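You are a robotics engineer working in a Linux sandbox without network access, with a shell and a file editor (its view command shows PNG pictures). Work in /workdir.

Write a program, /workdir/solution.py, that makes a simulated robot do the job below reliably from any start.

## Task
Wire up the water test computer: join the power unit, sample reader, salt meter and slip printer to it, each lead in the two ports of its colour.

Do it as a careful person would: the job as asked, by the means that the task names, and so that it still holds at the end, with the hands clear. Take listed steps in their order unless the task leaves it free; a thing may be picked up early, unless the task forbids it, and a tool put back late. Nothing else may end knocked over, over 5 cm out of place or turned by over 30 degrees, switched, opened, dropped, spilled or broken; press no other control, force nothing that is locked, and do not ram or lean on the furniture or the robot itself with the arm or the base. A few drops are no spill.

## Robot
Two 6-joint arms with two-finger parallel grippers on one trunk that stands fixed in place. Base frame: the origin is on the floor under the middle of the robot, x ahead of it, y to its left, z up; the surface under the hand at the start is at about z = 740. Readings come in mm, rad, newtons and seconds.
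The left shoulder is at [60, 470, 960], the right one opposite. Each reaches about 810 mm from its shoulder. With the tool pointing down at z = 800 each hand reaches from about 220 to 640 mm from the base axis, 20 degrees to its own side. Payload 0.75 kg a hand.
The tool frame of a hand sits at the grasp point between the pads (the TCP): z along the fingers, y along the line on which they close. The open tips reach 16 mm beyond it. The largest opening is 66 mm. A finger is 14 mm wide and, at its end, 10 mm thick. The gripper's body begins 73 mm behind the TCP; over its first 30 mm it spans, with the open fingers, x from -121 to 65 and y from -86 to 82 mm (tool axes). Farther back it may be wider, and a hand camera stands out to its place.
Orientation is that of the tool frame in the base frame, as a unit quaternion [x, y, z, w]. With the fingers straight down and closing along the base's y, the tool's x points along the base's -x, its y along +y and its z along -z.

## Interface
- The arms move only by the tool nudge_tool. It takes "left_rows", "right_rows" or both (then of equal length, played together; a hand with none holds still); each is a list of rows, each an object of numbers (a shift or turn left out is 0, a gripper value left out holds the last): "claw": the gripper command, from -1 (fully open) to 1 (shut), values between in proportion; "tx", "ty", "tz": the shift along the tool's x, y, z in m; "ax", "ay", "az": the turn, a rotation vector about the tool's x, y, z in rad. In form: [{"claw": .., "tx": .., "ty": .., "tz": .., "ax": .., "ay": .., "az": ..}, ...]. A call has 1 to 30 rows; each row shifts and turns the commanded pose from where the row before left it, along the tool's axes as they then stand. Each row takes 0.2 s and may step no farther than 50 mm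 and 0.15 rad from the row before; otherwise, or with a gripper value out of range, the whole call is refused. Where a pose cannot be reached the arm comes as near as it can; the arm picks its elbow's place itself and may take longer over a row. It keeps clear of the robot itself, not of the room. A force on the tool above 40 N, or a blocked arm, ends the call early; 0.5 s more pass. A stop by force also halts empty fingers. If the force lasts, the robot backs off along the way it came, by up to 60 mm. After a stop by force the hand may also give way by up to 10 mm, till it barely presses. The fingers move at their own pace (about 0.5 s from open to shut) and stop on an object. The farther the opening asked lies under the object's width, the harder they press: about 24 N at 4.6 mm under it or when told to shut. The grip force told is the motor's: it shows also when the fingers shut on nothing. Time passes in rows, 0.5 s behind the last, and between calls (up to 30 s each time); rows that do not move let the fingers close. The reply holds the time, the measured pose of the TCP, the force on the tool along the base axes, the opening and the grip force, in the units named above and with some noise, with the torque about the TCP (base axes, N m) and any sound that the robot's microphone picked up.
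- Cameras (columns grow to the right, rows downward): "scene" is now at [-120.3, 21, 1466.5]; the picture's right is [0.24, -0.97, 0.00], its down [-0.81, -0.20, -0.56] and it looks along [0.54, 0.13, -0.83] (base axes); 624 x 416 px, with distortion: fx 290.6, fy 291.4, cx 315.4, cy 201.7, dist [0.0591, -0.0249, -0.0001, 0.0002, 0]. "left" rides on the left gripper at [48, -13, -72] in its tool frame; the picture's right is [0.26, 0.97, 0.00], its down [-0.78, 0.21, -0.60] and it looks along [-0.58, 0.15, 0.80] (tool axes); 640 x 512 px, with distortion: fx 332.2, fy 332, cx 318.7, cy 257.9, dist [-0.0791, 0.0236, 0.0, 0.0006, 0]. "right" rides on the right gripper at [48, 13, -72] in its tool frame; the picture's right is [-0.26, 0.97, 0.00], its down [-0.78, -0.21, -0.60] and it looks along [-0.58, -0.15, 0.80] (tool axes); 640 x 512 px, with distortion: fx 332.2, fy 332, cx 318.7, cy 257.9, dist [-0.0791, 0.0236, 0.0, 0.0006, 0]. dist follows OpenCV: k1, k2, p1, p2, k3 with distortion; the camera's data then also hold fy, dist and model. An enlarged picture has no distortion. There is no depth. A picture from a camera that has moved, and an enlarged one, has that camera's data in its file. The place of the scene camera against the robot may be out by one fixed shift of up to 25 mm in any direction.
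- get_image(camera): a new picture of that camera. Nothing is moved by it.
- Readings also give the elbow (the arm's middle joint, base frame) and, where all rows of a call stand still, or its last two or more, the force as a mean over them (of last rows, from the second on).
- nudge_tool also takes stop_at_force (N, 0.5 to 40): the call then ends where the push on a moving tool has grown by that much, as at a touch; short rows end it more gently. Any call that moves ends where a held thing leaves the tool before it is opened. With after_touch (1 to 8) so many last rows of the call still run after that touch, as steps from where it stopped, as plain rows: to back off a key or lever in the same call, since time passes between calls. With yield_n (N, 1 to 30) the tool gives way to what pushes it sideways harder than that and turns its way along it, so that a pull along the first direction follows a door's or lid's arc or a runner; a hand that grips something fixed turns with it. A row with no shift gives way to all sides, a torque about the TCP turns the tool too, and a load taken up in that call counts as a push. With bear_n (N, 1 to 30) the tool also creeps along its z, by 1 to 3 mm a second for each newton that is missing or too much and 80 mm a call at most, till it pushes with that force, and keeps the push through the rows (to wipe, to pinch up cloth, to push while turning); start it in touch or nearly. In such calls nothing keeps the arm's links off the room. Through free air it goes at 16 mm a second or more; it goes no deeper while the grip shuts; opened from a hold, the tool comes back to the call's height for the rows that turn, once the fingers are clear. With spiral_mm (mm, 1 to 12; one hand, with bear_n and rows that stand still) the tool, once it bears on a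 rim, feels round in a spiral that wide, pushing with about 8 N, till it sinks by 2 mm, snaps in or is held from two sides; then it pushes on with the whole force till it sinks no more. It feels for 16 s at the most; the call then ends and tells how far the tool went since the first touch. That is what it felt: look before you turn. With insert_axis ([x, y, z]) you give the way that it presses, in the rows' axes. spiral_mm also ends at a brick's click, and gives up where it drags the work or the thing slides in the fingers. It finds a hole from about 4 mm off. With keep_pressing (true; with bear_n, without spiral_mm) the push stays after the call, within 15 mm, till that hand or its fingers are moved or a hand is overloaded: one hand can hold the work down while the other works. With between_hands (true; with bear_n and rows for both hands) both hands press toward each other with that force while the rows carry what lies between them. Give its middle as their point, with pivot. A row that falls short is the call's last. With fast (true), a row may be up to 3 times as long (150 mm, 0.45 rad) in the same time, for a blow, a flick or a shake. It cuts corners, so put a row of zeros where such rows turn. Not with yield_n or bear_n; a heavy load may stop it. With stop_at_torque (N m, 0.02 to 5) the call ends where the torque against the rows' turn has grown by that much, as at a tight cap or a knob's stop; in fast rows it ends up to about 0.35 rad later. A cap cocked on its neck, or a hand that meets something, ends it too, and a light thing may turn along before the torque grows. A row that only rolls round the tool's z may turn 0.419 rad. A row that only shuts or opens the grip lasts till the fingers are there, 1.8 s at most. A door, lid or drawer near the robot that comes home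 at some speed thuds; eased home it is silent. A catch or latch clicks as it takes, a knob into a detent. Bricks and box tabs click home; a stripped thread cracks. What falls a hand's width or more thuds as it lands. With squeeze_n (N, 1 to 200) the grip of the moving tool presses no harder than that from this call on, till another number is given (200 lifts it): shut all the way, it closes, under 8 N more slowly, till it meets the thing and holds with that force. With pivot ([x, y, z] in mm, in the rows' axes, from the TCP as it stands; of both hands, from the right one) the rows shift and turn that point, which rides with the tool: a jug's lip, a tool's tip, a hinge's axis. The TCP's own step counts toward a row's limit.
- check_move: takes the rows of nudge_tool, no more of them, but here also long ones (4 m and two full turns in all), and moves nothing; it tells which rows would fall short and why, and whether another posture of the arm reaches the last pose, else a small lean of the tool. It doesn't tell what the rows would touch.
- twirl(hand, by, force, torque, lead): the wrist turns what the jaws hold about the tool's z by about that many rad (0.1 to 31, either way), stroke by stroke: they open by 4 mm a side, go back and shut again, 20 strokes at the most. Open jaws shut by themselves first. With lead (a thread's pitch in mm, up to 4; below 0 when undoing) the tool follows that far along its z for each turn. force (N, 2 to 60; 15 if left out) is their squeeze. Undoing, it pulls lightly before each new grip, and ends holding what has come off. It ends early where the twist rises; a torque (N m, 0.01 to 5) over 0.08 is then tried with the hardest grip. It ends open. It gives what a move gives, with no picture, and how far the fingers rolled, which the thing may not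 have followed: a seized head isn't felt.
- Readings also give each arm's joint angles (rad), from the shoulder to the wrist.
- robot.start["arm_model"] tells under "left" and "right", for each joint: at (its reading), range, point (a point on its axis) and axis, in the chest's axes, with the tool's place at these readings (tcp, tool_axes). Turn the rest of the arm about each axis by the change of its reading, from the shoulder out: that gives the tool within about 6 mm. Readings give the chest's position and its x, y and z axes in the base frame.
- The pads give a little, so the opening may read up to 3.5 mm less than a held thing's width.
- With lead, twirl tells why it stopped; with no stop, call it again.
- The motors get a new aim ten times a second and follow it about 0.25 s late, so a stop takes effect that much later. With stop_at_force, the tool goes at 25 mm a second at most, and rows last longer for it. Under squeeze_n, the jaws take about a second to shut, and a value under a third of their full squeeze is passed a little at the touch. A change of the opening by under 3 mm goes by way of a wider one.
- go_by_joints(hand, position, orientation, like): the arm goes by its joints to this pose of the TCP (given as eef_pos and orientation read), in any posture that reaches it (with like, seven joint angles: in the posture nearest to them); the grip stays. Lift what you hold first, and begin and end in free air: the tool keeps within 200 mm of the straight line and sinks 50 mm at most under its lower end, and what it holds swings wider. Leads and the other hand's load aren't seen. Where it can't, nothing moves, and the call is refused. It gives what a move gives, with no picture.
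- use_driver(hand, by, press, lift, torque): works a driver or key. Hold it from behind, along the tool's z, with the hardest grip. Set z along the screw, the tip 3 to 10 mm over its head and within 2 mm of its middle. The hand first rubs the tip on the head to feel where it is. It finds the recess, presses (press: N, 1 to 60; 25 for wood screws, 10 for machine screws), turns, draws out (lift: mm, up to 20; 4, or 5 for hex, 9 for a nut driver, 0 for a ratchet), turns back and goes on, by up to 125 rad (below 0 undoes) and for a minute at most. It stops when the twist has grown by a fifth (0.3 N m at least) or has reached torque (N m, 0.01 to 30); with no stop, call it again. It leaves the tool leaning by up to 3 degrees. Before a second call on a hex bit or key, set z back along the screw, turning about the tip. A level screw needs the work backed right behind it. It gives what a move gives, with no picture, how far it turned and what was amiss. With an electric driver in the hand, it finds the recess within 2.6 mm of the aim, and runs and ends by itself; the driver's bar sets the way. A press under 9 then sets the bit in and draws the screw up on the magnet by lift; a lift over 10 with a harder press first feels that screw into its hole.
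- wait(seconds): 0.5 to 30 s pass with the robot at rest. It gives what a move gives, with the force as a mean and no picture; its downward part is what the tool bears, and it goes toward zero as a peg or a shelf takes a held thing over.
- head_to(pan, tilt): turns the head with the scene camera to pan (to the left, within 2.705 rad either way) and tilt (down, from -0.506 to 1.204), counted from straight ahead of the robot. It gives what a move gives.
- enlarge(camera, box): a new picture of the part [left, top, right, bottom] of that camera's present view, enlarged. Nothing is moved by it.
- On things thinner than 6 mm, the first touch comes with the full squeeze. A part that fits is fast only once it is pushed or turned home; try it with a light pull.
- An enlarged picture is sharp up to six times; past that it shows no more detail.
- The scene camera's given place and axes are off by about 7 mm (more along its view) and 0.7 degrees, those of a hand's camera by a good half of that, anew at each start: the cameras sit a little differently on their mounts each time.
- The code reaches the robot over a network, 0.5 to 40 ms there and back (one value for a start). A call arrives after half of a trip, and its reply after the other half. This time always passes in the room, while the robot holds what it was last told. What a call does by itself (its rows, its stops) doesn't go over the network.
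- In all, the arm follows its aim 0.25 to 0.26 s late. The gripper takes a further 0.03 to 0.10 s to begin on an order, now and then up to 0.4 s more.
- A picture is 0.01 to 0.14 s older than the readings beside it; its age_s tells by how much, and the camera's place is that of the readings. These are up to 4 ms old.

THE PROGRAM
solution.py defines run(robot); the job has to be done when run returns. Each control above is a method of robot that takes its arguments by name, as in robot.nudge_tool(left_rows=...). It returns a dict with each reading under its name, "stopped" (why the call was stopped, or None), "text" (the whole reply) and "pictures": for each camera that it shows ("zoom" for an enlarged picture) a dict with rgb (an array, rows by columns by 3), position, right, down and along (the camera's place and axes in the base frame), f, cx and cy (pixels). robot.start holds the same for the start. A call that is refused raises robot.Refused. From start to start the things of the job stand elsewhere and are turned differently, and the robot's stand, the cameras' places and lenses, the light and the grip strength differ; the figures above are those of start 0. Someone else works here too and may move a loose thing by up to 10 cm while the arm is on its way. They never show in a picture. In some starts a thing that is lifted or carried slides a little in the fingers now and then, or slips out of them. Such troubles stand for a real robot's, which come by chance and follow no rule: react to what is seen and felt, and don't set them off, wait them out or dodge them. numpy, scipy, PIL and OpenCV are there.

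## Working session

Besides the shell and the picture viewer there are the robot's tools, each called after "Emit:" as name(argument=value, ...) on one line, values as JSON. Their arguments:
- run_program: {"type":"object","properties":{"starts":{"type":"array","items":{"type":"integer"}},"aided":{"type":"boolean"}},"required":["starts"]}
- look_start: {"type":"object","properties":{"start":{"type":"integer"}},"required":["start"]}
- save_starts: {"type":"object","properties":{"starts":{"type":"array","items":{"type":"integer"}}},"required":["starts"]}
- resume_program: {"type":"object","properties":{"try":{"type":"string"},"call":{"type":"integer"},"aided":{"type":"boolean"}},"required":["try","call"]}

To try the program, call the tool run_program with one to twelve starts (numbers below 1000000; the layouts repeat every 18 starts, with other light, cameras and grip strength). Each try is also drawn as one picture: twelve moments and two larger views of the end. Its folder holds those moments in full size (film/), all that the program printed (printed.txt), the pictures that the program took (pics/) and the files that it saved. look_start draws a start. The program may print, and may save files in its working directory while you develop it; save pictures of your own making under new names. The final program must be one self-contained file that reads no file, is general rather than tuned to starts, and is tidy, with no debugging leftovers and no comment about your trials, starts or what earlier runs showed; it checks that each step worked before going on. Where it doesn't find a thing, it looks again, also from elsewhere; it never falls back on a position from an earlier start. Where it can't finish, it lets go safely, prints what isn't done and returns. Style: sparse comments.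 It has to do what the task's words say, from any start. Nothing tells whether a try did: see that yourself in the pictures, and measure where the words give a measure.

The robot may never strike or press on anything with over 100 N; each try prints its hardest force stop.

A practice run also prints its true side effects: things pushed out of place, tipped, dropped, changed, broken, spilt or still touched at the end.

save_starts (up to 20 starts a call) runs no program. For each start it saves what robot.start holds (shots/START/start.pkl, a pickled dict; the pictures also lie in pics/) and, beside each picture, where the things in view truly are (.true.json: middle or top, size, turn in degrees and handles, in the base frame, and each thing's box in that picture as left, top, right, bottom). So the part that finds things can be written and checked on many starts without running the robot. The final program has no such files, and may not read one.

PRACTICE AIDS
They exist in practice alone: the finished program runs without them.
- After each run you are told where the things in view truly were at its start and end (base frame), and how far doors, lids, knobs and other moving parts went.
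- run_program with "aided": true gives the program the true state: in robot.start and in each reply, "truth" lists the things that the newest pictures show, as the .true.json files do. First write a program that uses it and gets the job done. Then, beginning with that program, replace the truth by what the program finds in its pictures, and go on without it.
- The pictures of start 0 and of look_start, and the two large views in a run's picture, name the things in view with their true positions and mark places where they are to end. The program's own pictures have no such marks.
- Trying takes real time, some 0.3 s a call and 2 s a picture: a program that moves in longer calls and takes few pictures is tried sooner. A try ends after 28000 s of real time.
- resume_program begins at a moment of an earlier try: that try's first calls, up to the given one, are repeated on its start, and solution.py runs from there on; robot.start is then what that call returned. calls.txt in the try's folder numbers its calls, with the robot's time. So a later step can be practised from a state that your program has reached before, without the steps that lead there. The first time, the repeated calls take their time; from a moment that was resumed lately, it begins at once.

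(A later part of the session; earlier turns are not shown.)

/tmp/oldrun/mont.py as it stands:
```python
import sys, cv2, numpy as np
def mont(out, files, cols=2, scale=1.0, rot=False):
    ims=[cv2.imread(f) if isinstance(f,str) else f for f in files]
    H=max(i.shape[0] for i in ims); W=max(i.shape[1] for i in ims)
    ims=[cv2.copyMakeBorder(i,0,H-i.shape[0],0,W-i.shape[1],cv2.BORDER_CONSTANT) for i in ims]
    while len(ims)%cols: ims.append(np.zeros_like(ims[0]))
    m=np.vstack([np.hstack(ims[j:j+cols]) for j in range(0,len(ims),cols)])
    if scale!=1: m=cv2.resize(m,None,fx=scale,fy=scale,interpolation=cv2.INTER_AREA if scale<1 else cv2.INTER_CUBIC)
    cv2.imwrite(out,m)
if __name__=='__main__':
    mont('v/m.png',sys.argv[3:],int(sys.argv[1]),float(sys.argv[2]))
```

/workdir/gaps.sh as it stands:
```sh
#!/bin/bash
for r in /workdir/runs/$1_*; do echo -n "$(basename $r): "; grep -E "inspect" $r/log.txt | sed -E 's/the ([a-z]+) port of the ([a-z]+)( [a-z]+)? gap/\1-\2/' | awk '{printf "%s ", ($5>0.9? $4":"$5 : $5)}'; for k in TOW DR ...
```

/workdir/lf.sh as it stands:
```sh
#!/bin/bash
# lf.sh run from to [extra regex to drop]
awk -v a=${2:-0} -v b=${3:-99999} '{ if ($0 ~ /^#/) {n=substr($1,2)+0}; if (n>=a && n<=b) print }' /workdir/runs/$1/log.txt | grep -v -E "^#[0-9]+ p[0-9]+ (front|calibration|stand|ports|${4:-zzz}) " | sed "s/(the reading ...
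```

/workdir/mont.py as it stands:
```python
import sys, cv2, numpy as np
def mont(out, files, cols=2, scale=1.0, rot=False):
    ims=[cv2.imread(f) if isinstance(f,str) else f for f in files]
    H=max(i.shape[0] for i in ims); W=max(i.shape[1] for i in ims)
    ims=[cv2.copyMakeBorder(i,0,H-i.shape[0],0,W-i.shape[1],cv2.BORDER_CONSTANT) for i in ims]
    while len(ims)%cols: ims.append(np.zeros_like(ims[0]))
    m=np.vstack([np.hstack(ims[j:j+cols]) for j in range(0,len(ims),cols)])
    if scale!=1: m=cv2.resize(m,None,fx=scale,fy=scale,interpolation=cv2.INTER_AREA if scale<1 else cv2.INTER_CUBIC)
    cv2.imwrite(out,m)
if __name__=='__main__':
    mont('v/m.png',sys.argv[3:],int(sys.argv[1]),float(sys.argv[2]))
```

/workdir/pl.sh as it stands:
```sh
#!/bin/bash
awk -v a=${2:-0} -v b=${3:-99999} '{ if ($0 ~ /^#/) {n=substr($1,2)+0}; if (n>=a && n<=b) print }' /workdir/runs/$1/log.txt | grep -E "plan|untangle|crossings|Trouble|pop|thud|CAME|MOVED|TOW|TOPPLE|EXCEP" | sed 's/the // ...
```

Emit:
run_program(starts=[165,166,167,175,176,180,170,172])

```text
start 165: the program ran to its end; ended at 629 s after 480 calls; force stops 0; side effects: none; picture: runs/034_start165/film.png
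truly, at the start (base frame, mm): blue lead middle [266.0, 227.0, 743.0]; blue plug middle [381.0, 331.0, 747.0], turned -68.0 degrees; blue plug middle [385.0, 180.0, 747.0], turned -74.0 degrees; black lead middle [346.0, 78.0, 743.0]; black plug middle [473.0, 142.0, 747.0], turned -95.0 degrees; black plug middle [457.0, -11.0, 747.0], turned -96.0 degrees; yellow lead middle [287.0, -94.0, 743.0]; yellow plug middle [378.0, 18.0, 748.0], turned -71.0 degrees; yellow plug middle [427.0, -128.0, 747.0], turned -71.0 degrees; red lead middle [316.0, -420.0, 743.0]; red plug middle [398.0, -300.0, 747.0], turned -67.0 degrees; red plug middle [459.0, -442.0, 747.0], turned -67.0 degrees; test computer middle [581.0, -49.0, 877.0], turned -92.0 degrees; sample reader middle [592.0, 191.0, 791.0], turned -90.0 degrees; power unit middle [604.0, 331.0, 783.0], turned -87.0 degrees
truly, at the end (base frame, mm): blue lead middle [392.0, 62.0, 756.0]; blue plug middle [501.0, 192.0, 780.0], turned -90.0 degrees; blue plug middle [490.0, -77.0, 780.0], turned -92.0 degrees; black lead middle [402.0, 189.0, 758.0]; black plug middle [514.0, 327.0, 780.0], turned -87.0 degrees; black plug middle [495.0, 47.0, 780.0], turned -92.0 degrees; yellow lead middle [397.0, -283.0, 758.0]; yellow plug middle [489.0, -140.0, 780.0], turned -90.0 degrees; yellow plug middle [510.0, -421.0, 780.0], turned -92.0 degrees; red lead middle [398.0, -146.0, 758.0]; red plug middle [495.0, -15.0, 780.0], turned -92.0 degrees; red plug middle [517.0, -272.0, 780.0], turned -90.0 degrees; reagent tablet box middle [350.0, 640.0, 748.0], turned 7.0 degrees; slip printer middle [599.0, -426.0, 805.0], turned -92.0 degrees; white mailer right inner wall middle [369.0, 757.0, 741.0], turned to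 0.0 degrees (shut 90.0, open 0.0); white mailer right wall top middle [369.0, 789.0, 741.0], turned to 0.0 degrees (shut 90.0, open 0.0)
truly, parts that move: white mailer right inner wall turns from 90 (shut) to 0 (open) degrees: 0 at the start, 0 to 0 on the way, 0 at the end; white mailer right wall top turns from 90 (shut) to 0 (open) degrees: 0 at the start, 0 to 0 on the way, 0 at the end
All four leads are plugged in.

start 166: the program ran to its end; ended at 584 s after 449 calls; force stops 2, the hardest at 40 N; side effects: none; picture: runs/034_start166/film.png
truly, at the start (base frame, mm): blue lead middle [357.0, 438.0, 743.0]; blue plug middle [489.0, 494.0, 747.0], turned -100.0 degrees; blue plug middle [463.0, 342.0, 747.0], turned -100.0 degrees; black lead middle [314.0, 170.0, 743.0]; black plug middle [450.0, 213.0, 747.0], turned -105.0 degrees; black plug middle [410.0, 64.0, 747.0], turned -105.0 degrees; yellow lead middle [319.0, -53.0, 743.0]; yellow plug middle [454.0, -3.0, 747.0], turned -102.0 degrees; yellow plug middle [422.0, -154.0, 747.0], turned -102.0 degrees; red lead middle [321.0, -313.0, 743.0]; red plug middle [444.0, -237.0, 747.0], turned -90.0 degrees; red plug middle [444.0, -391.0, 747.0], turned -90.0 degrees; sample reader middle [605.0, 288.0, 791.0], turned -90.0 degrees; test computer middle [589.0, 52.0, 877.0], turned -86.0 degrees; power unit middle [605.0, 440.0, 783.0], turned -90.0 degrees; salt meter middle [590.0, -178.0, 780.0], turned -85.0 degrees
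truly, at the end (base frame, mm): blue lead middle [405.0, 154.0, 757.0]; blue plug middle [514.0, 288.0, 780.0], turned -90.0 degrees; blue plug middle [501.0, 15.0, 780.0], turned -87.0 degrees; black lead middle [409.0, 290.0, 758.0]; black plug middle [515.0, 441.0, 780.0], turned -90.0 degrees; black plug middle [492.0, 138.0, 780.0], turned -87.0 degrees; yellow lead middle [400.0, -186.0, 758.0]; yellow plug middle [507.0, -48.0, 780.0], turned -85.0 degrees; yellow plug middle [502.0, -334.0, 780.0], turned -100.0 degrees; red lead middle [394.0, -63.0, 758.0]; red plug middle [499.0, 76.0, 780.0], turned -86.0 degrees; red plug middle [503.0, -185.0, 780.0], turned -85.0 degrees; reagent tablet box middle [350.0, 740.0, 748.0], turned 7.0 degrees; power unit middle [605.0, 440.0, 783.0], turned -90.0 degrees; slip printer middle [589.0, -349.0, 805.0], turned -100.0 degrees; sample reader middle [605.0, 288.0, 791.0], turned -90.0 degrees
All four leads are plugged in.

start 167: the program ran to its end; ended at 571 s after 455 calls; force stops 0; side effects: none; picture: runs/034_start167/film.png
truly, at the start (base frame, mm): blue lead middle [267.0, 357.0, 743.0]; blue plug middle [382.0, 443.0, 747.0], turned -86.0 degrees; blue plug middle [392.0, 289.0, 747.0], turned -86.0 degrees; black lead middle [336.0, 257.0, 743.0]; black plug middle [479.0, 265.0, 747.0], turned -120.0 degrees; black plug middle [403.0, 131.0, 747.0], turned -120.0 degrees; yellow lead middle [298.0, -73.0, 743.0]; yellow plug middle [404.0, 25.0, 747.0], turned -80.0 degrees; yellow plug middle [432.0, -127.0, 747.0], turned -80.0 degrees; red lead middle [306.0, -280.0, 743.0]; red plug middle [414.0, -183.0, 747.0], turned -80.0 degrees; red plug middle [440.0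, -335.0, 747.0], turned -80.0 degrees; sample reader middle [605.0, 288.0, 791.0], turned -90.0 degrees; power unit middle [577.0, 435.0, 783.0], turned -82.0 degrees; test computer middle [598.0, 47.0, 877.0], turned -88.0 degrees; salt meter middle [595.0, -179.0, 780.0], turned -91.0 degrees
truly, at the end (base frame, mm): blue lead middle [408.0, 151.0, 758.0]; blue plug middle [514.0, 288.0, 780.0], turned -89.0 degrees; blue plug middle [508.0, 13.0, 780.0], turned -89.0 degrees; black lead middle [397.0, 273.0, 755.0]; black plug middle [488.0, 425.0, 781.0], turned -83.0 degrees; black plug middle [504.0, 137.0, 779.0], turned -88.0 degrees; yellow lead middle [399.0, -186.0, 759.0]; yellow plug middle [512.0, -49.0, 780.0], turned -88.0 degrees; yellow plug middle [493.0, -331.0, 780.0], turned -92.0 degrees; red lead middle [398.0, -53.0, 758.0]; red plug middle [508.0, 75.0, 780.0], turned -88.0 degrees; red plug middle [507.0, -176.0, 780.0], turned -91.0 degrees; reagent tablet box middle [350.0, 740.0, 748.0], turned 7.0 degrees; power unit middle [578.0, 436.0, 783.0], turned -83.0 degrees; slip printer middle [582.0, -333.0, 805.0], turned -91.0 degrees; sample reader middle [605.0, 288.0, 791.0], turned -90.0 degrees
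All four leads are plugged in.

start 175: the program ran to its end; ended at 660 s after 495 calls; force stops 0; side effects: none; picture: runs/034_start175/film.png
truly, at the start (base frame, mm): blue lead middle [249.0, 338.0, 743.0]; blue plug middle [368.0, 417.0, 747.0], turned -89.0 degrees; blue plug middle [370.0, 263.0, 747.0], turned -89.0 degrees; black lead middle [253.0, 119.0, 744.0]; black plug middle [402.0, 142.0, 747.0], turned -113.0 degrees; black plug middle [326.0, 7.0, 747.0], turned -112.0 degrees; yellow lead middle [237.0, 53.0, 743.0]; yellow plug middle [379.0, 81.0, 747.0], turned -110.0 degrees; yellow plug middle [324.0, -63.0, 747.0], turned -111.0 degrees; red lead middle [280.0, -157.0, 743.0]; red plug middle [420.0, -119.0, 747.0], turned -107.0 degrees; red plug middle [375.0, -266.0, 747.0], turned -107.0 degrees; salt meter middle [547.0, -206.0, 780.0], turned -90.0 degrees; test computer middle [551.0, 6.0, 877.0], turned -89.0 degrees; sample reader middle [541.0, 236.0, 791.0], turned -91.0 degrees; slip printer middle [555.0, -376.0, 805.0], turned -90.0 degrees
truly, at the end (base frame, mm): blue lead middle [352.0, 107.0, 756.0]; blue plug middle [450.0, 238.0, 779.0], turned -91.0 degrees; blue plug middle [461.0, -26.0, 780.0], turned -89.0 degrees; black lead middle [365.0, 251.0, 760.0]; black plug middle [460.0, 403.0, 780.0], turned -93.0 degrees; black plug middle [460.0, 98.0, 780.0], turned -90.0 degrees; yellow lead middle [363.0, -232.0, 759.0]; yellow plug middle [464.0, -89.0, 780.0], turned -89.0 degrees; yellow plug middle [466.0, -376.0, 780.0], turned -90.0 degrees; red lead middle [350.0, -88.0, 758.0]; red plug middle [463.0, 36.0, 780.0], turned -89.0 degrees; red plug middle [459.0, -206.0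, 780.0], turned -90.0 degrees; reagent tablet box middle [300.0, 690.0, 748.0], turned 7.0 degrees; power unit middle [551.0, 399.0, 783.0], turned -93.0 degrees; slip printer middle [555.0, -376.0, 805.0], turned -90.0 degrees; sample reader middle [541.0, 237.0, 791.0], turned -91.0 degrees
truly, parts that move: white mailer right inner wall turns from 90 (shut) to 0 (open) degrees: 0 at the start, 0 to 0 on the way, 0 at the end
All four leads are plugged in.

start 176: the program ran to its end; ended at 600 s after 470 calls; force stops 0; side effects: none; picture: runs/034_start176/film.png
truly, at the start (base frame, mm): blue lead middle [302.0, 380.0, 743.0]; blue plug middle [406.0, 479.0, 747.0], turned -79.0 degrees; blue plug middle [435.0, 327.0, 747.0], turned -79.0 degrees; black lead middle [268.0, 113.0, 744.0]; black plug middle [391.0, 185.0, 747.0], turned -91.0 degrees; black plug middle [386.0, 31.0, 747.0], turned -95.0 degrees; yellow lead middle [323.0, 18.0, 743.0]; yellow plug middle [442.0, 100.0, 747.0], turned -88.0 degrees; yellow plug middle [449.0, -54.0, 747.0], turned -87.0 degrees; red lead middle [308.0, -292.0, 743.0]; red plug middle [378.0, -165.0, 747.0], turned -61.0 degrees; red plug middle [453.0, -300.0, 747.0], turned -61.0 degrees; salt meter middle [590.0, -124.0, 780.0], turned -89.0 degrees; test computer middle [597.0, 102.0, 877.0], turned -93.0 degrees
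truly, at the end (base frame, mm): blue lead middle [401.0, 212.0, 756.0]; blue plug middle [509.0, 340.0, 780.0], turned -86.0 degrees; blue plug middle [505.0, 76.0, 779.0], turned -93.0 degrees; black lead middle [410.0, 345.0, 760.0]; black plug middle [508.0, 498.0, 781.0], turned -81.0 degrees; black plug middle [512.0, 200.0, 780.0], turned -94.0 degrees; yellow lead middle [410.0, -130.0, 758.0]; yellow plug middle [503.0, 14.0, 780.0], turned -92.0 degrees; yellow plug middle [517.0, -276.0, 780.0], turned -90.0 degrees; red lead middle [400.0, 7.0, 757.0]; red plug middle [511.0, 138.0, 780.0], turned -93.0 degrees; red plug middle [502.0, -125.0, 780.0], turned -89.0 degrees; power unit middle [597.0, 513.0, 783.0], turned -81.0 degrees; sample reader middle [600.0, 347.0, 791.0], turned -86.0 degrees; reagent tablet box middle [350.0, 790.0, 748.0], turned 7.0 degrees; slip printer middle [605.0, -276.0, 805.0], turned -90.0 degrees
truly, parts that move: white mailer right inner wall turns from 90 (shut) to 0 (open) degrees: 0 at the start, 0 to 0 on the way, 0 at the end
Trouble: the plug slipped out of the fingers.
All four leads are plugged in.

start 180: the program ran to its end; ended at 589 s after 447 calls; force stops 1, the hardest at 40 N; side effects: none; picture: runs/034_start180/film.png
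truly, at the start (base frame, mm): blue lead middle [258.0, 400.0, 743.0]; blue plug middle [399.0, 420.0, 747.0], turned -115.0 degrees; blue plug middle [335.0, 280.0, 747.0], turned -115.0 degrees; black lead middle [325.0, 88.0, 743.0]; black plug middle [395.0, 212.0, 747.0], turned -60.0 degrees; black plug middle [469.0, 77.0, 747.0], turned -66.0 degrees; yellow lead middle [286.0, 43.0, 744.0]; yellow plug middle [386.0, 149.0, 747.0], turned -75.0 degrees; yellow plug middle [424.0, -1.0, 747.0], turned -76.0 degrees; red lead middle [306.0, -227.0, 743.0]; red plug middle [431.0, -154.0, 747.0], turned -92.0 degrees; red plug middle [426.0, -308.0, 747.0], turned -92.0 degrees; sample reader middle [578.0, 295.0, 791.0], turned -90.0 degrees; test computer middle [605.0, 50.0, 877.0], turned -90.0 degrees; salt meter middle [605.0, -172.0, 780.0], turned -90.0 degrees
truly, at the end (base frame, mm): blue lead middle [399.0, 156.0, 757.0]; blue plug middle [487.0, 295.0, 780.0], turned -90.0 degrees; blue plug middle [514.0, 20.0, 780.0], turned -92.0 degrees; black lead middle [402.0, 285.0, 761.0]; black plug middle [485.0, 444.0, 781.0], turned -83.0 degrees; black plug middle [514.0, 143.0, 780.0], turned -91.0 degrees; yellow lead middle [413.0, -184.0, 759.0]; yellow plug middle [517.0, -43.0, 780.0], turned -90.0 degrees; yellow plug middle [513.0, -323.0, 781.0], turned -86.0 degrees; red lead middle [408.0, -48.0, 758.0]; red plug middle [517.0, 81.0, 780.0], turned -90.0 degrees; red plug middle [517.0, -172.0, 780.0], turned -90.0 degrees; power unit middle [575.0, 454.0, 783.0], turned -83.0 degrees; reagent tablet box middle [350.0, 740.0, 748.0], turned 7.0 degrees; sample reader middle [578.0, 295.0, 791.0], turned -90.0 degrees; slip printer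 middle [602.0, -317.0, 805.0], turned -86.0 degrees
All four leads are plugged in.

start 170: the program ran to its end; ended at 1505 s after 1172 calls; force stops 3, the hardest at 40 N; side effects: none; picture: runs/034_start170/film.png
truly, at the start (base frame, mm): blue lead middle [206.0, 247.0, 743.0]; blue plug middle [334.0, 309.0, 747.0], turned -97.0 degrees; blue plug middle [316.0, 156.0, 747.0], turned -97.0 degrees; black lead middle [285.0, 191.0, 743.0]; black plug middle [428.0, 194.0, 747.0], turned -121.0 degrees; black plug middle [348.0, 62.0, 747.0], turned -121.0 degrees; yellow lead middle [244.0, -139.0, 743.0]; yellow plug middle [341.0, -31.0, 747.0], turned -74.0 degrees; yellow plug middle [382.0, -180.0, 747.0], turned -74.0 degrees; red lead middle [171.0, -227.0, 741.0]; red plug middle [289.0, -142.0, 748.0], turned -87.0 degrees; red plug middle [297.0, -296.0, 747.0], turned -87.0 degrees; salt meter middle [529.0, -227.0, 780.0], turned -88.0 degrees; sample reader middle [555.0, 238.0, 791.0], turned -90.0 degrees; test computer middle [548.0, -1.0, 877.0], turned -88.0 degrees; slip printer middle [549.0, -381.0, 805.0], turned -84.0 degrees
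truly, at the end (base frame, mm): blue lead middle [360.0, 108.0, 757.0]; blue plug middle [464.0, 237.0, 780.0], turned -89.0 degrees; blue plug middle [460.0, -36.0, 780.0], turned -88.0 degrees; black lead middle [334.0, 224.0, 751.0]; black plug middle [456.0, 381.0, 780.0], turned -68.0 degrees; black plug middle [339.0, 16.0, 750.0], turned -130.0 degrees; yellow lead middle [362.0, -246.0, 762.0]; yellow plug middle [465.0, -98.0, 780.0], turned -88.0 degrees; yellow plug middle [460.0, -390.0, 780.0], turned -84.0 degrees; red lead middle [343.0, -104.0, 756.0]; red plug middle [460.0, 26.0, 780.0], turned -87.0 degrees; red plug middle [441.0, -230.0, 780.0], turned -88.0 degrees; reagent tablet box middle [300.0, 690.0, 748.0], turned 7.0 degrees; power unit middle [541.0, 415.0, 783.0], turned -69.0 degrees; slip printer middle [549.0, -381.0, 805.0], turned -84.0 degrees; salt meter middle [529.0, -227.0, 780.0], turned -88.0 degrees
truly, parts that move: white mailer right inner wall turns from 90 (shut) to 0 (open) degrees: 0 at the start, 0 to 0 on the way, 0 at the end
 one.
Trouble: the left arm was stopped: stopped in row 8 (left hand): the force on the tool passed its limit at 40 N (the readings are from after the stop); the commanded pose is now the measured one.
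Trouble: the left arm was stopped: stopped in row 8 (left hand): the force on the tool passed its limit at 40 N (the readings are from after the stop); the commanded pose is now the measured one.
Trouble: the fingers did not close cleanly on the black plug.
Trouble: the fingers did not close cleanly on the black plug.
Trouble: the fingers did not close cleanly on the black plug.
Trouble: the fingers did not close cleanly on the black plug.
Trouble: the fingers did not close cleanly on the black plug.
Trouble: the fingers did not close cleanly on the black plug.
Trouble: the fingers did not close cleanly on the black plug.
Not done: no plug is surely home in the black port of the computer.

start 172: the program ran to its end; ended at 545 s after 416 calls; force stops 0; side effects: none; picture: runs/034_start172/film.png
truly, at the start (base frame, mm): blue lead middle [341.0, 361.0, 743.0]; blue plug middle [461.0, 439.0, 747.0], turned -90.0 degrees; blue plug middle [461.0, 285.0, 747.0], turned -90.0 degrees; black lead middle [325.0, 154.0, 743.0]; black plug middle [463.0, 191.0, 747.0], turned -108.0 degrees; black plug middle [417.0, 44.0, 747.0], turned -108.0 degrees; yellow lead middle [319.0, -125.0, 743.0]; yellow plug middle [427.0, -29.0, 747.0], turned -81.0 degrees; yellow plug middle [452.0, -181.0, 747.0], turned -81.0 degrees; red lead middle [269.0, -349.0, 743.0]; red plug middle [367.0, -242.0, 747.0], turned -75.0 degrees; red plug middle [407.0, -391.0, 747.0], turned -75.0 degrees; salt meter middle [590.0, -226.0, 780.0], turned -88.0 degrees; slip printer middle [590.0, -374.0, 805.0], turned -95.0 degrees; test computer middle [605.0, 0.0, 877.0], turned -90.0 degrees; sample reader middle [598.0, 235.0, 791.0], turned -87.0 degrees
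truly, at the end (base frame, mm): blue lead middle [406.0, 100.0, 757.0]; blue plug middle [508.0, 232.0, 780.0], turned -87.0 degrees; blue plug middle [514.0, -31.0, 780.0], turned -90.0 degrees; black lead middle [407.0, 238.0, 759.0]; black plug middle [495.0, 391.0, 780.0], turned -89.0 degrees; black plug middle [513.0, 93.0, 780.0], turned -90.0 degrees; yellow lead middle [405.0, -228.0, 758.0]; yellow plug middle [517.0, -94.0, 780.0], turned -88.0 degrees; yellow plug middle [504.0, -371.0, 780.0], turned -94.0 degrees; red lead middle [403.0, -102.0, 758.0]; red plug middle [516.0, 31.0, 780.0], turned -89.0 degrees; red plug middle [502.0, -231.0, 780.0], turned -87.0 degrees; reagent tablet box middle [350.0, 690.0, 748.0], turned 7.0 degrees; power unit middle [585.0, 392.0, 783.0], turned -89.0 degrees; slip printer middle [592.0, -377.0, 805.0], turned -93.0 degrees; white mailer right inner wall middle [369.0, 807.0, 741.0], turned to 0.0 degrees (shut 90.0, open 0.0)
truly, parts that move: white mailer right inner wall turns from 90 (shut) to 0 (open) degrees: 0 at the start, 0 to 0 on the way, 0 at the end
All four leads are plugged in.
```

```bash
cd /workdir; ./gaps.sh 034; ./pl.sh 034_start170 | head -70; python3 sq.py 034_start170 0 700
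```

```text
034_start165: black-computer:1.10 0.90 0.20 0.70 0.40 0.30 blue-computer:1.00 0.90 0.40 0.71 0.60 0.30 | DRAW 4 | BACK OUT 1 
034_start166: 0.50 0.30 0.30 0.50 0.20 0.60 0.30 0.10 | DRAW 4 
034_start167: 0.80 0.90 0.90 0.20 0.10 yellow-computer:1.30 yellow-computer:1.30 0.30 0.40 0.20 | TOW 1 | DRAW 4 
034_start170: 0.50 0.80 0.90 blue-computer:1.00 0.90 0.50 yellow-computer:1.40 yellow-computer:1.44 0.80 0.40 0.20 | TOW 1 | DRAW 4 | TOPPLE 48 | CAME OUT 1 | pop 1 
034_start172: 0.40 0.70 0.40 0.20 0.70 0.60 0.70 0.40 | DRAW 4 
034_start175: 0.30 0.40 0.60 0.10 0.42 0.60 0.30 0.20 | DRAW 10 
034_start176: 0.30 blue-computer:1.34 blue-computer:1.52 0.80 0.40 0.30 0.81 0.10 0.30 0.20 | DRAW 3 | BACK OUT 2 
034_start180: 0.70 0.30 0.70 0.60 0.40 0.40 0.50 0.20 | DRAW 4 
#39 p2 plan red salt meter <316 -288 y3> right t14 c0.69 
#75 p10 plan blue computer <338 161 y-6> left t14 c10.13 spot <292 156 y0> wish
#92 p12 plan blue sample reader <355 314 y-6> left t14 c1.53 
#131 p21 crossings ()
#135 p22 crossings ()
#135 p22 untangle () -84.77
#136 p22 plan yellow computer <361 -25 y15> right t20 c0.02 
#169 p30 plan red computer <343 -103 y18> right t0 c25.39 spot <292 -168 y0> wish
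#176 p32 TOW
#197 p34 plan yellow slip printer <403 -173 y-6> right t20 c0.29 
#231 p42 plan black computer <368 68 y-30> left t20 c0.02 
#273 p52 plan blue computer <344 109 y-36> left t14 c21.70 spot <388 -24 y-18> wish
#282 p54 !! ['heard: pop']
#291 p54 CAME OUT black computer
#305 p55 plan black computer <481 -31 y-39> left t38 c117.86 
Trouble: left arm was stopped: STOP 40 N 
#313 p55 plan black computer <481 -31 y-39> left t38 c117.86 
Trouble: left arm was stopped: STOP 40 N 
#323 p56 plan black computer <481 -31 y-39> left t38 c117.86 
Trouble: left arm was stopped: STOP 40 N 
#333 p57 plan black power unit <442 182 y39> left t20 c0.22 
#369 p66 plan black computer <441 30 y-63> left t0 c40.14 spot <280 120 y0> wish
#391 p69 plan blue computer <406 125 y-27> left t20 c8.90 spot <400 -42 y-18> 
#408 p71 plan blue computer <402 -43 y-51> right t26 c1.21 
#444 p79 plan red computer <298 -163 y9> right t0 c10.68 spot <364 -42 y-18> 
#461 p81 plan red computer <371 -46 y9> left t38 c3.34 
#506 p91 plan black computer <295 13 y-59> left t-15 c13.49 spot <304 282 y0> 
#513 p93 TOPPLE
#525 p95 TOPPLE
#536 p97 TOPPLE
#547 p99 TOPPLE
#558 p101 TOPPLE
#569 p103 TOPPLE
#580 p105 TOPPLE
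Trouble: fingers did not close cleanly on black plug.
#592 p105 plan black computer <293 1 y-72> left t0 c23.13 spot <316 228 y18> 
#600 p107 TOPPLE
#611 p109 TOPPLE
#622 p111 TOPPLE
#633 p113 TOPPLE
#644 p115 TOPPLE
#655 p117 TOPPLE
#667 p119 TOPPLE
Trouble: fingers did not close cleanly on black plug.
#679 p119 plan black computer <314 5 y-53> left t14 c7.96 
#688 p122 TOPPLE
#699 p124 TOPPLE
#711 p126 TOPPLE
#723 p128 TOPPLE
#734 p130 TOPPLE
#745 p132 TOPPLE
#756 p134 TOPPLE
Trouble: fingers did not close cleanly on black plug.
#768 p134 plan black computer <317 -1 y-59> left t20 c4.42 
#777 p137 TOPPLE
#788 p139 TOPPLE
#799 p141 TOPPLE
#810 p143 TOPPLE
#821 p145 TOPPLE
#832 p147 TOPPLE
#843 p149 TOPPLE
Trouble: fingers did not close cleanly on black plug.
#855 p149 plan black computer <343 7 y-45> left t14 c0.91 
#864 p152 TOPPLE
#875 p154 TOPPLE
#886 p156 TOPPLE
#897 p158 TOPPLE
#908 p160 TOPPLE
#919 p162 TOPPLE
#930 p164 TOPPLE
```

View /workdir/v/m.png

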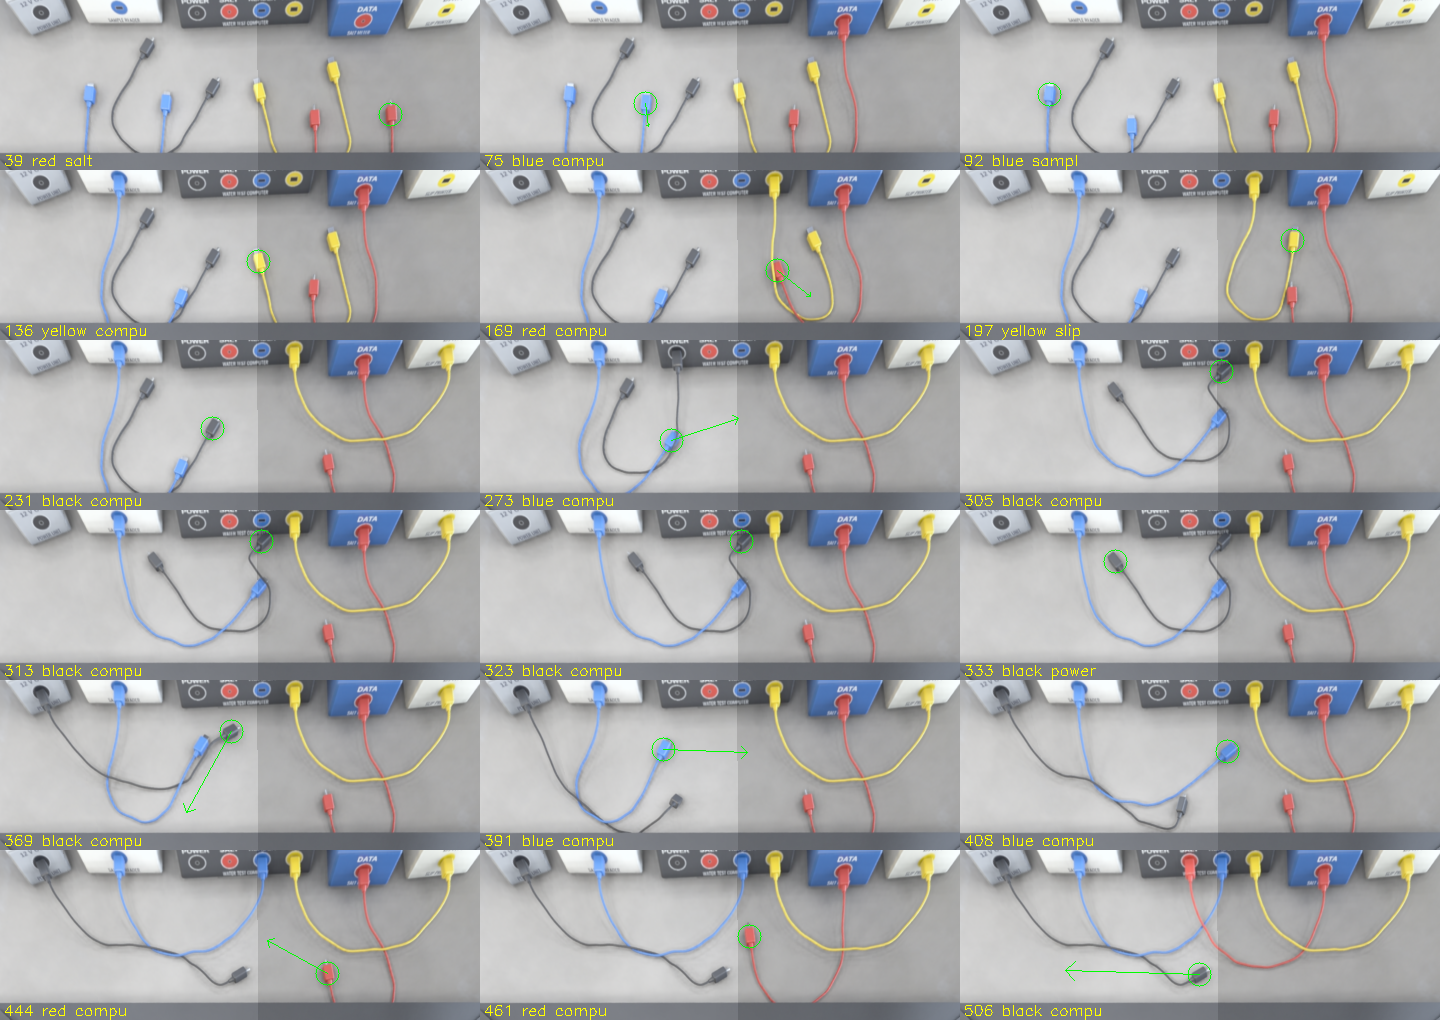

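```bash
cd /workdir && W=150 ./lf.sh 034_start170 273 291 | grep -v loose;  W=150 ./lf.sh 034_start170 369 382 | grep -v loose; W=150 ./lf.sh 034_start170 506 537 | grep -v loose; d=runs/034_start170/dbg; python3 mont.py 4 0.5 $d/053.jpg $d/054.jpg $d/067.jpg $d/068.jpg $d/093.jpg $d/095.jpg $d/122.jpg $d/154.jpg
```

```text
#273 p52 plan blue port of computer <344 109 747 y-36> left tilt 14.00 cost 21.70 spot <388 -24 747 y-18> wish
#275 p53 plug blue 0.87 0.72 [-1.3 3.2 -0.7 1.1 0.9 -5.8]
#277 p54 plug2 [0.0 0.0 0.0 1.2 2.1 -0.0] 0.78 clutter (37, 37, 38, 39, 36, 34, 32, 29, 24, 22, 35, 47, 57, 57)
#279 p54 miss [1.7 -3.6 1.8]
#281 p54 grip 5.00 0 17.50
#281 p54 DRAW BACK
#282 p54 !! ['heard: pop']
#291 p54 filled port scores black port of computer 1.17
#291 p54 CAME OUT black port of computer
#369 p66 plan black port of computer <441 30 747 y-63> left tilt 0.00 cost 40.14 spot <280 120 747 y0> wish
#371 p67 plug black 0.83 0.81 [-5.8 -0.6 -1.5 -0.6 1.9 4.6]
#373 p68 plug2 [0.0 0.0 0.0 3.7 6.1 -0.2] 0.76 clutter (2, 2, 5, 8, 12, 17, 20, 20, 21, 17, 10, 3, 0, 0)
#375 p68 miss [0.4 1.5 -0.4]
#376 p68 grip -7.00 0 16.70
#376 p68 DRAW BACK
#506 p91 plan black port of computer <295 13 747 y-59> left tilt -15.00 cost 13.49 spot <304 282 747 y0> 
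#508 p92 plug black 0.88 0.81 [-4.9 -0.5 -6.6 2.4 -0.2 -5.7]
#510 p93 plug2 [0.0 0.0 0.0 2.7 -3.1 0.1] 0.85 clutter (0, 0, 0, 0, 0, 0, 0, 0, 0, 1, 1, 1, 0, 0)
#512 p93 miss [1.3 -1.0 -0.6]
#513 p93 grip -3.00 0 14.00
#513 p93 TOPPLE
#519 p94 plug black 0.84 0.82 [-2.6 -16.1 -9.0 -1.7 0.0 -16.3]
#521 p95 plug2 [0.0 0.0 0.0 -0.5 -0.6 -0.0] 0.78 clutter (0, 0, 0, 0, 0, 0, 0, 0, 3, 9, 9, 9, 13, 34)
#523 p95 miss [0.6 -1.4 2.0]
#525 p95 grip -3.00 0 13.80
#525 p95 TOPPLE
#531 p96 plug black 0.91 0.75 [0.7 17.7 2.1 3.6 -1.2 21.6]
#533 p97 plug2 [0.0 0.0 0.0 1.6 -0.1 0.0] 0.82 clutter (0, 0, 0, 0, 0, 0, 0, 0, 0, 1, 1, 0, 0, 0)
#535 p97 miss [0.1 -1.2 0.1]
#536 p97 grip -3.00 0 13.80
#536 p97 TOPPLE
```

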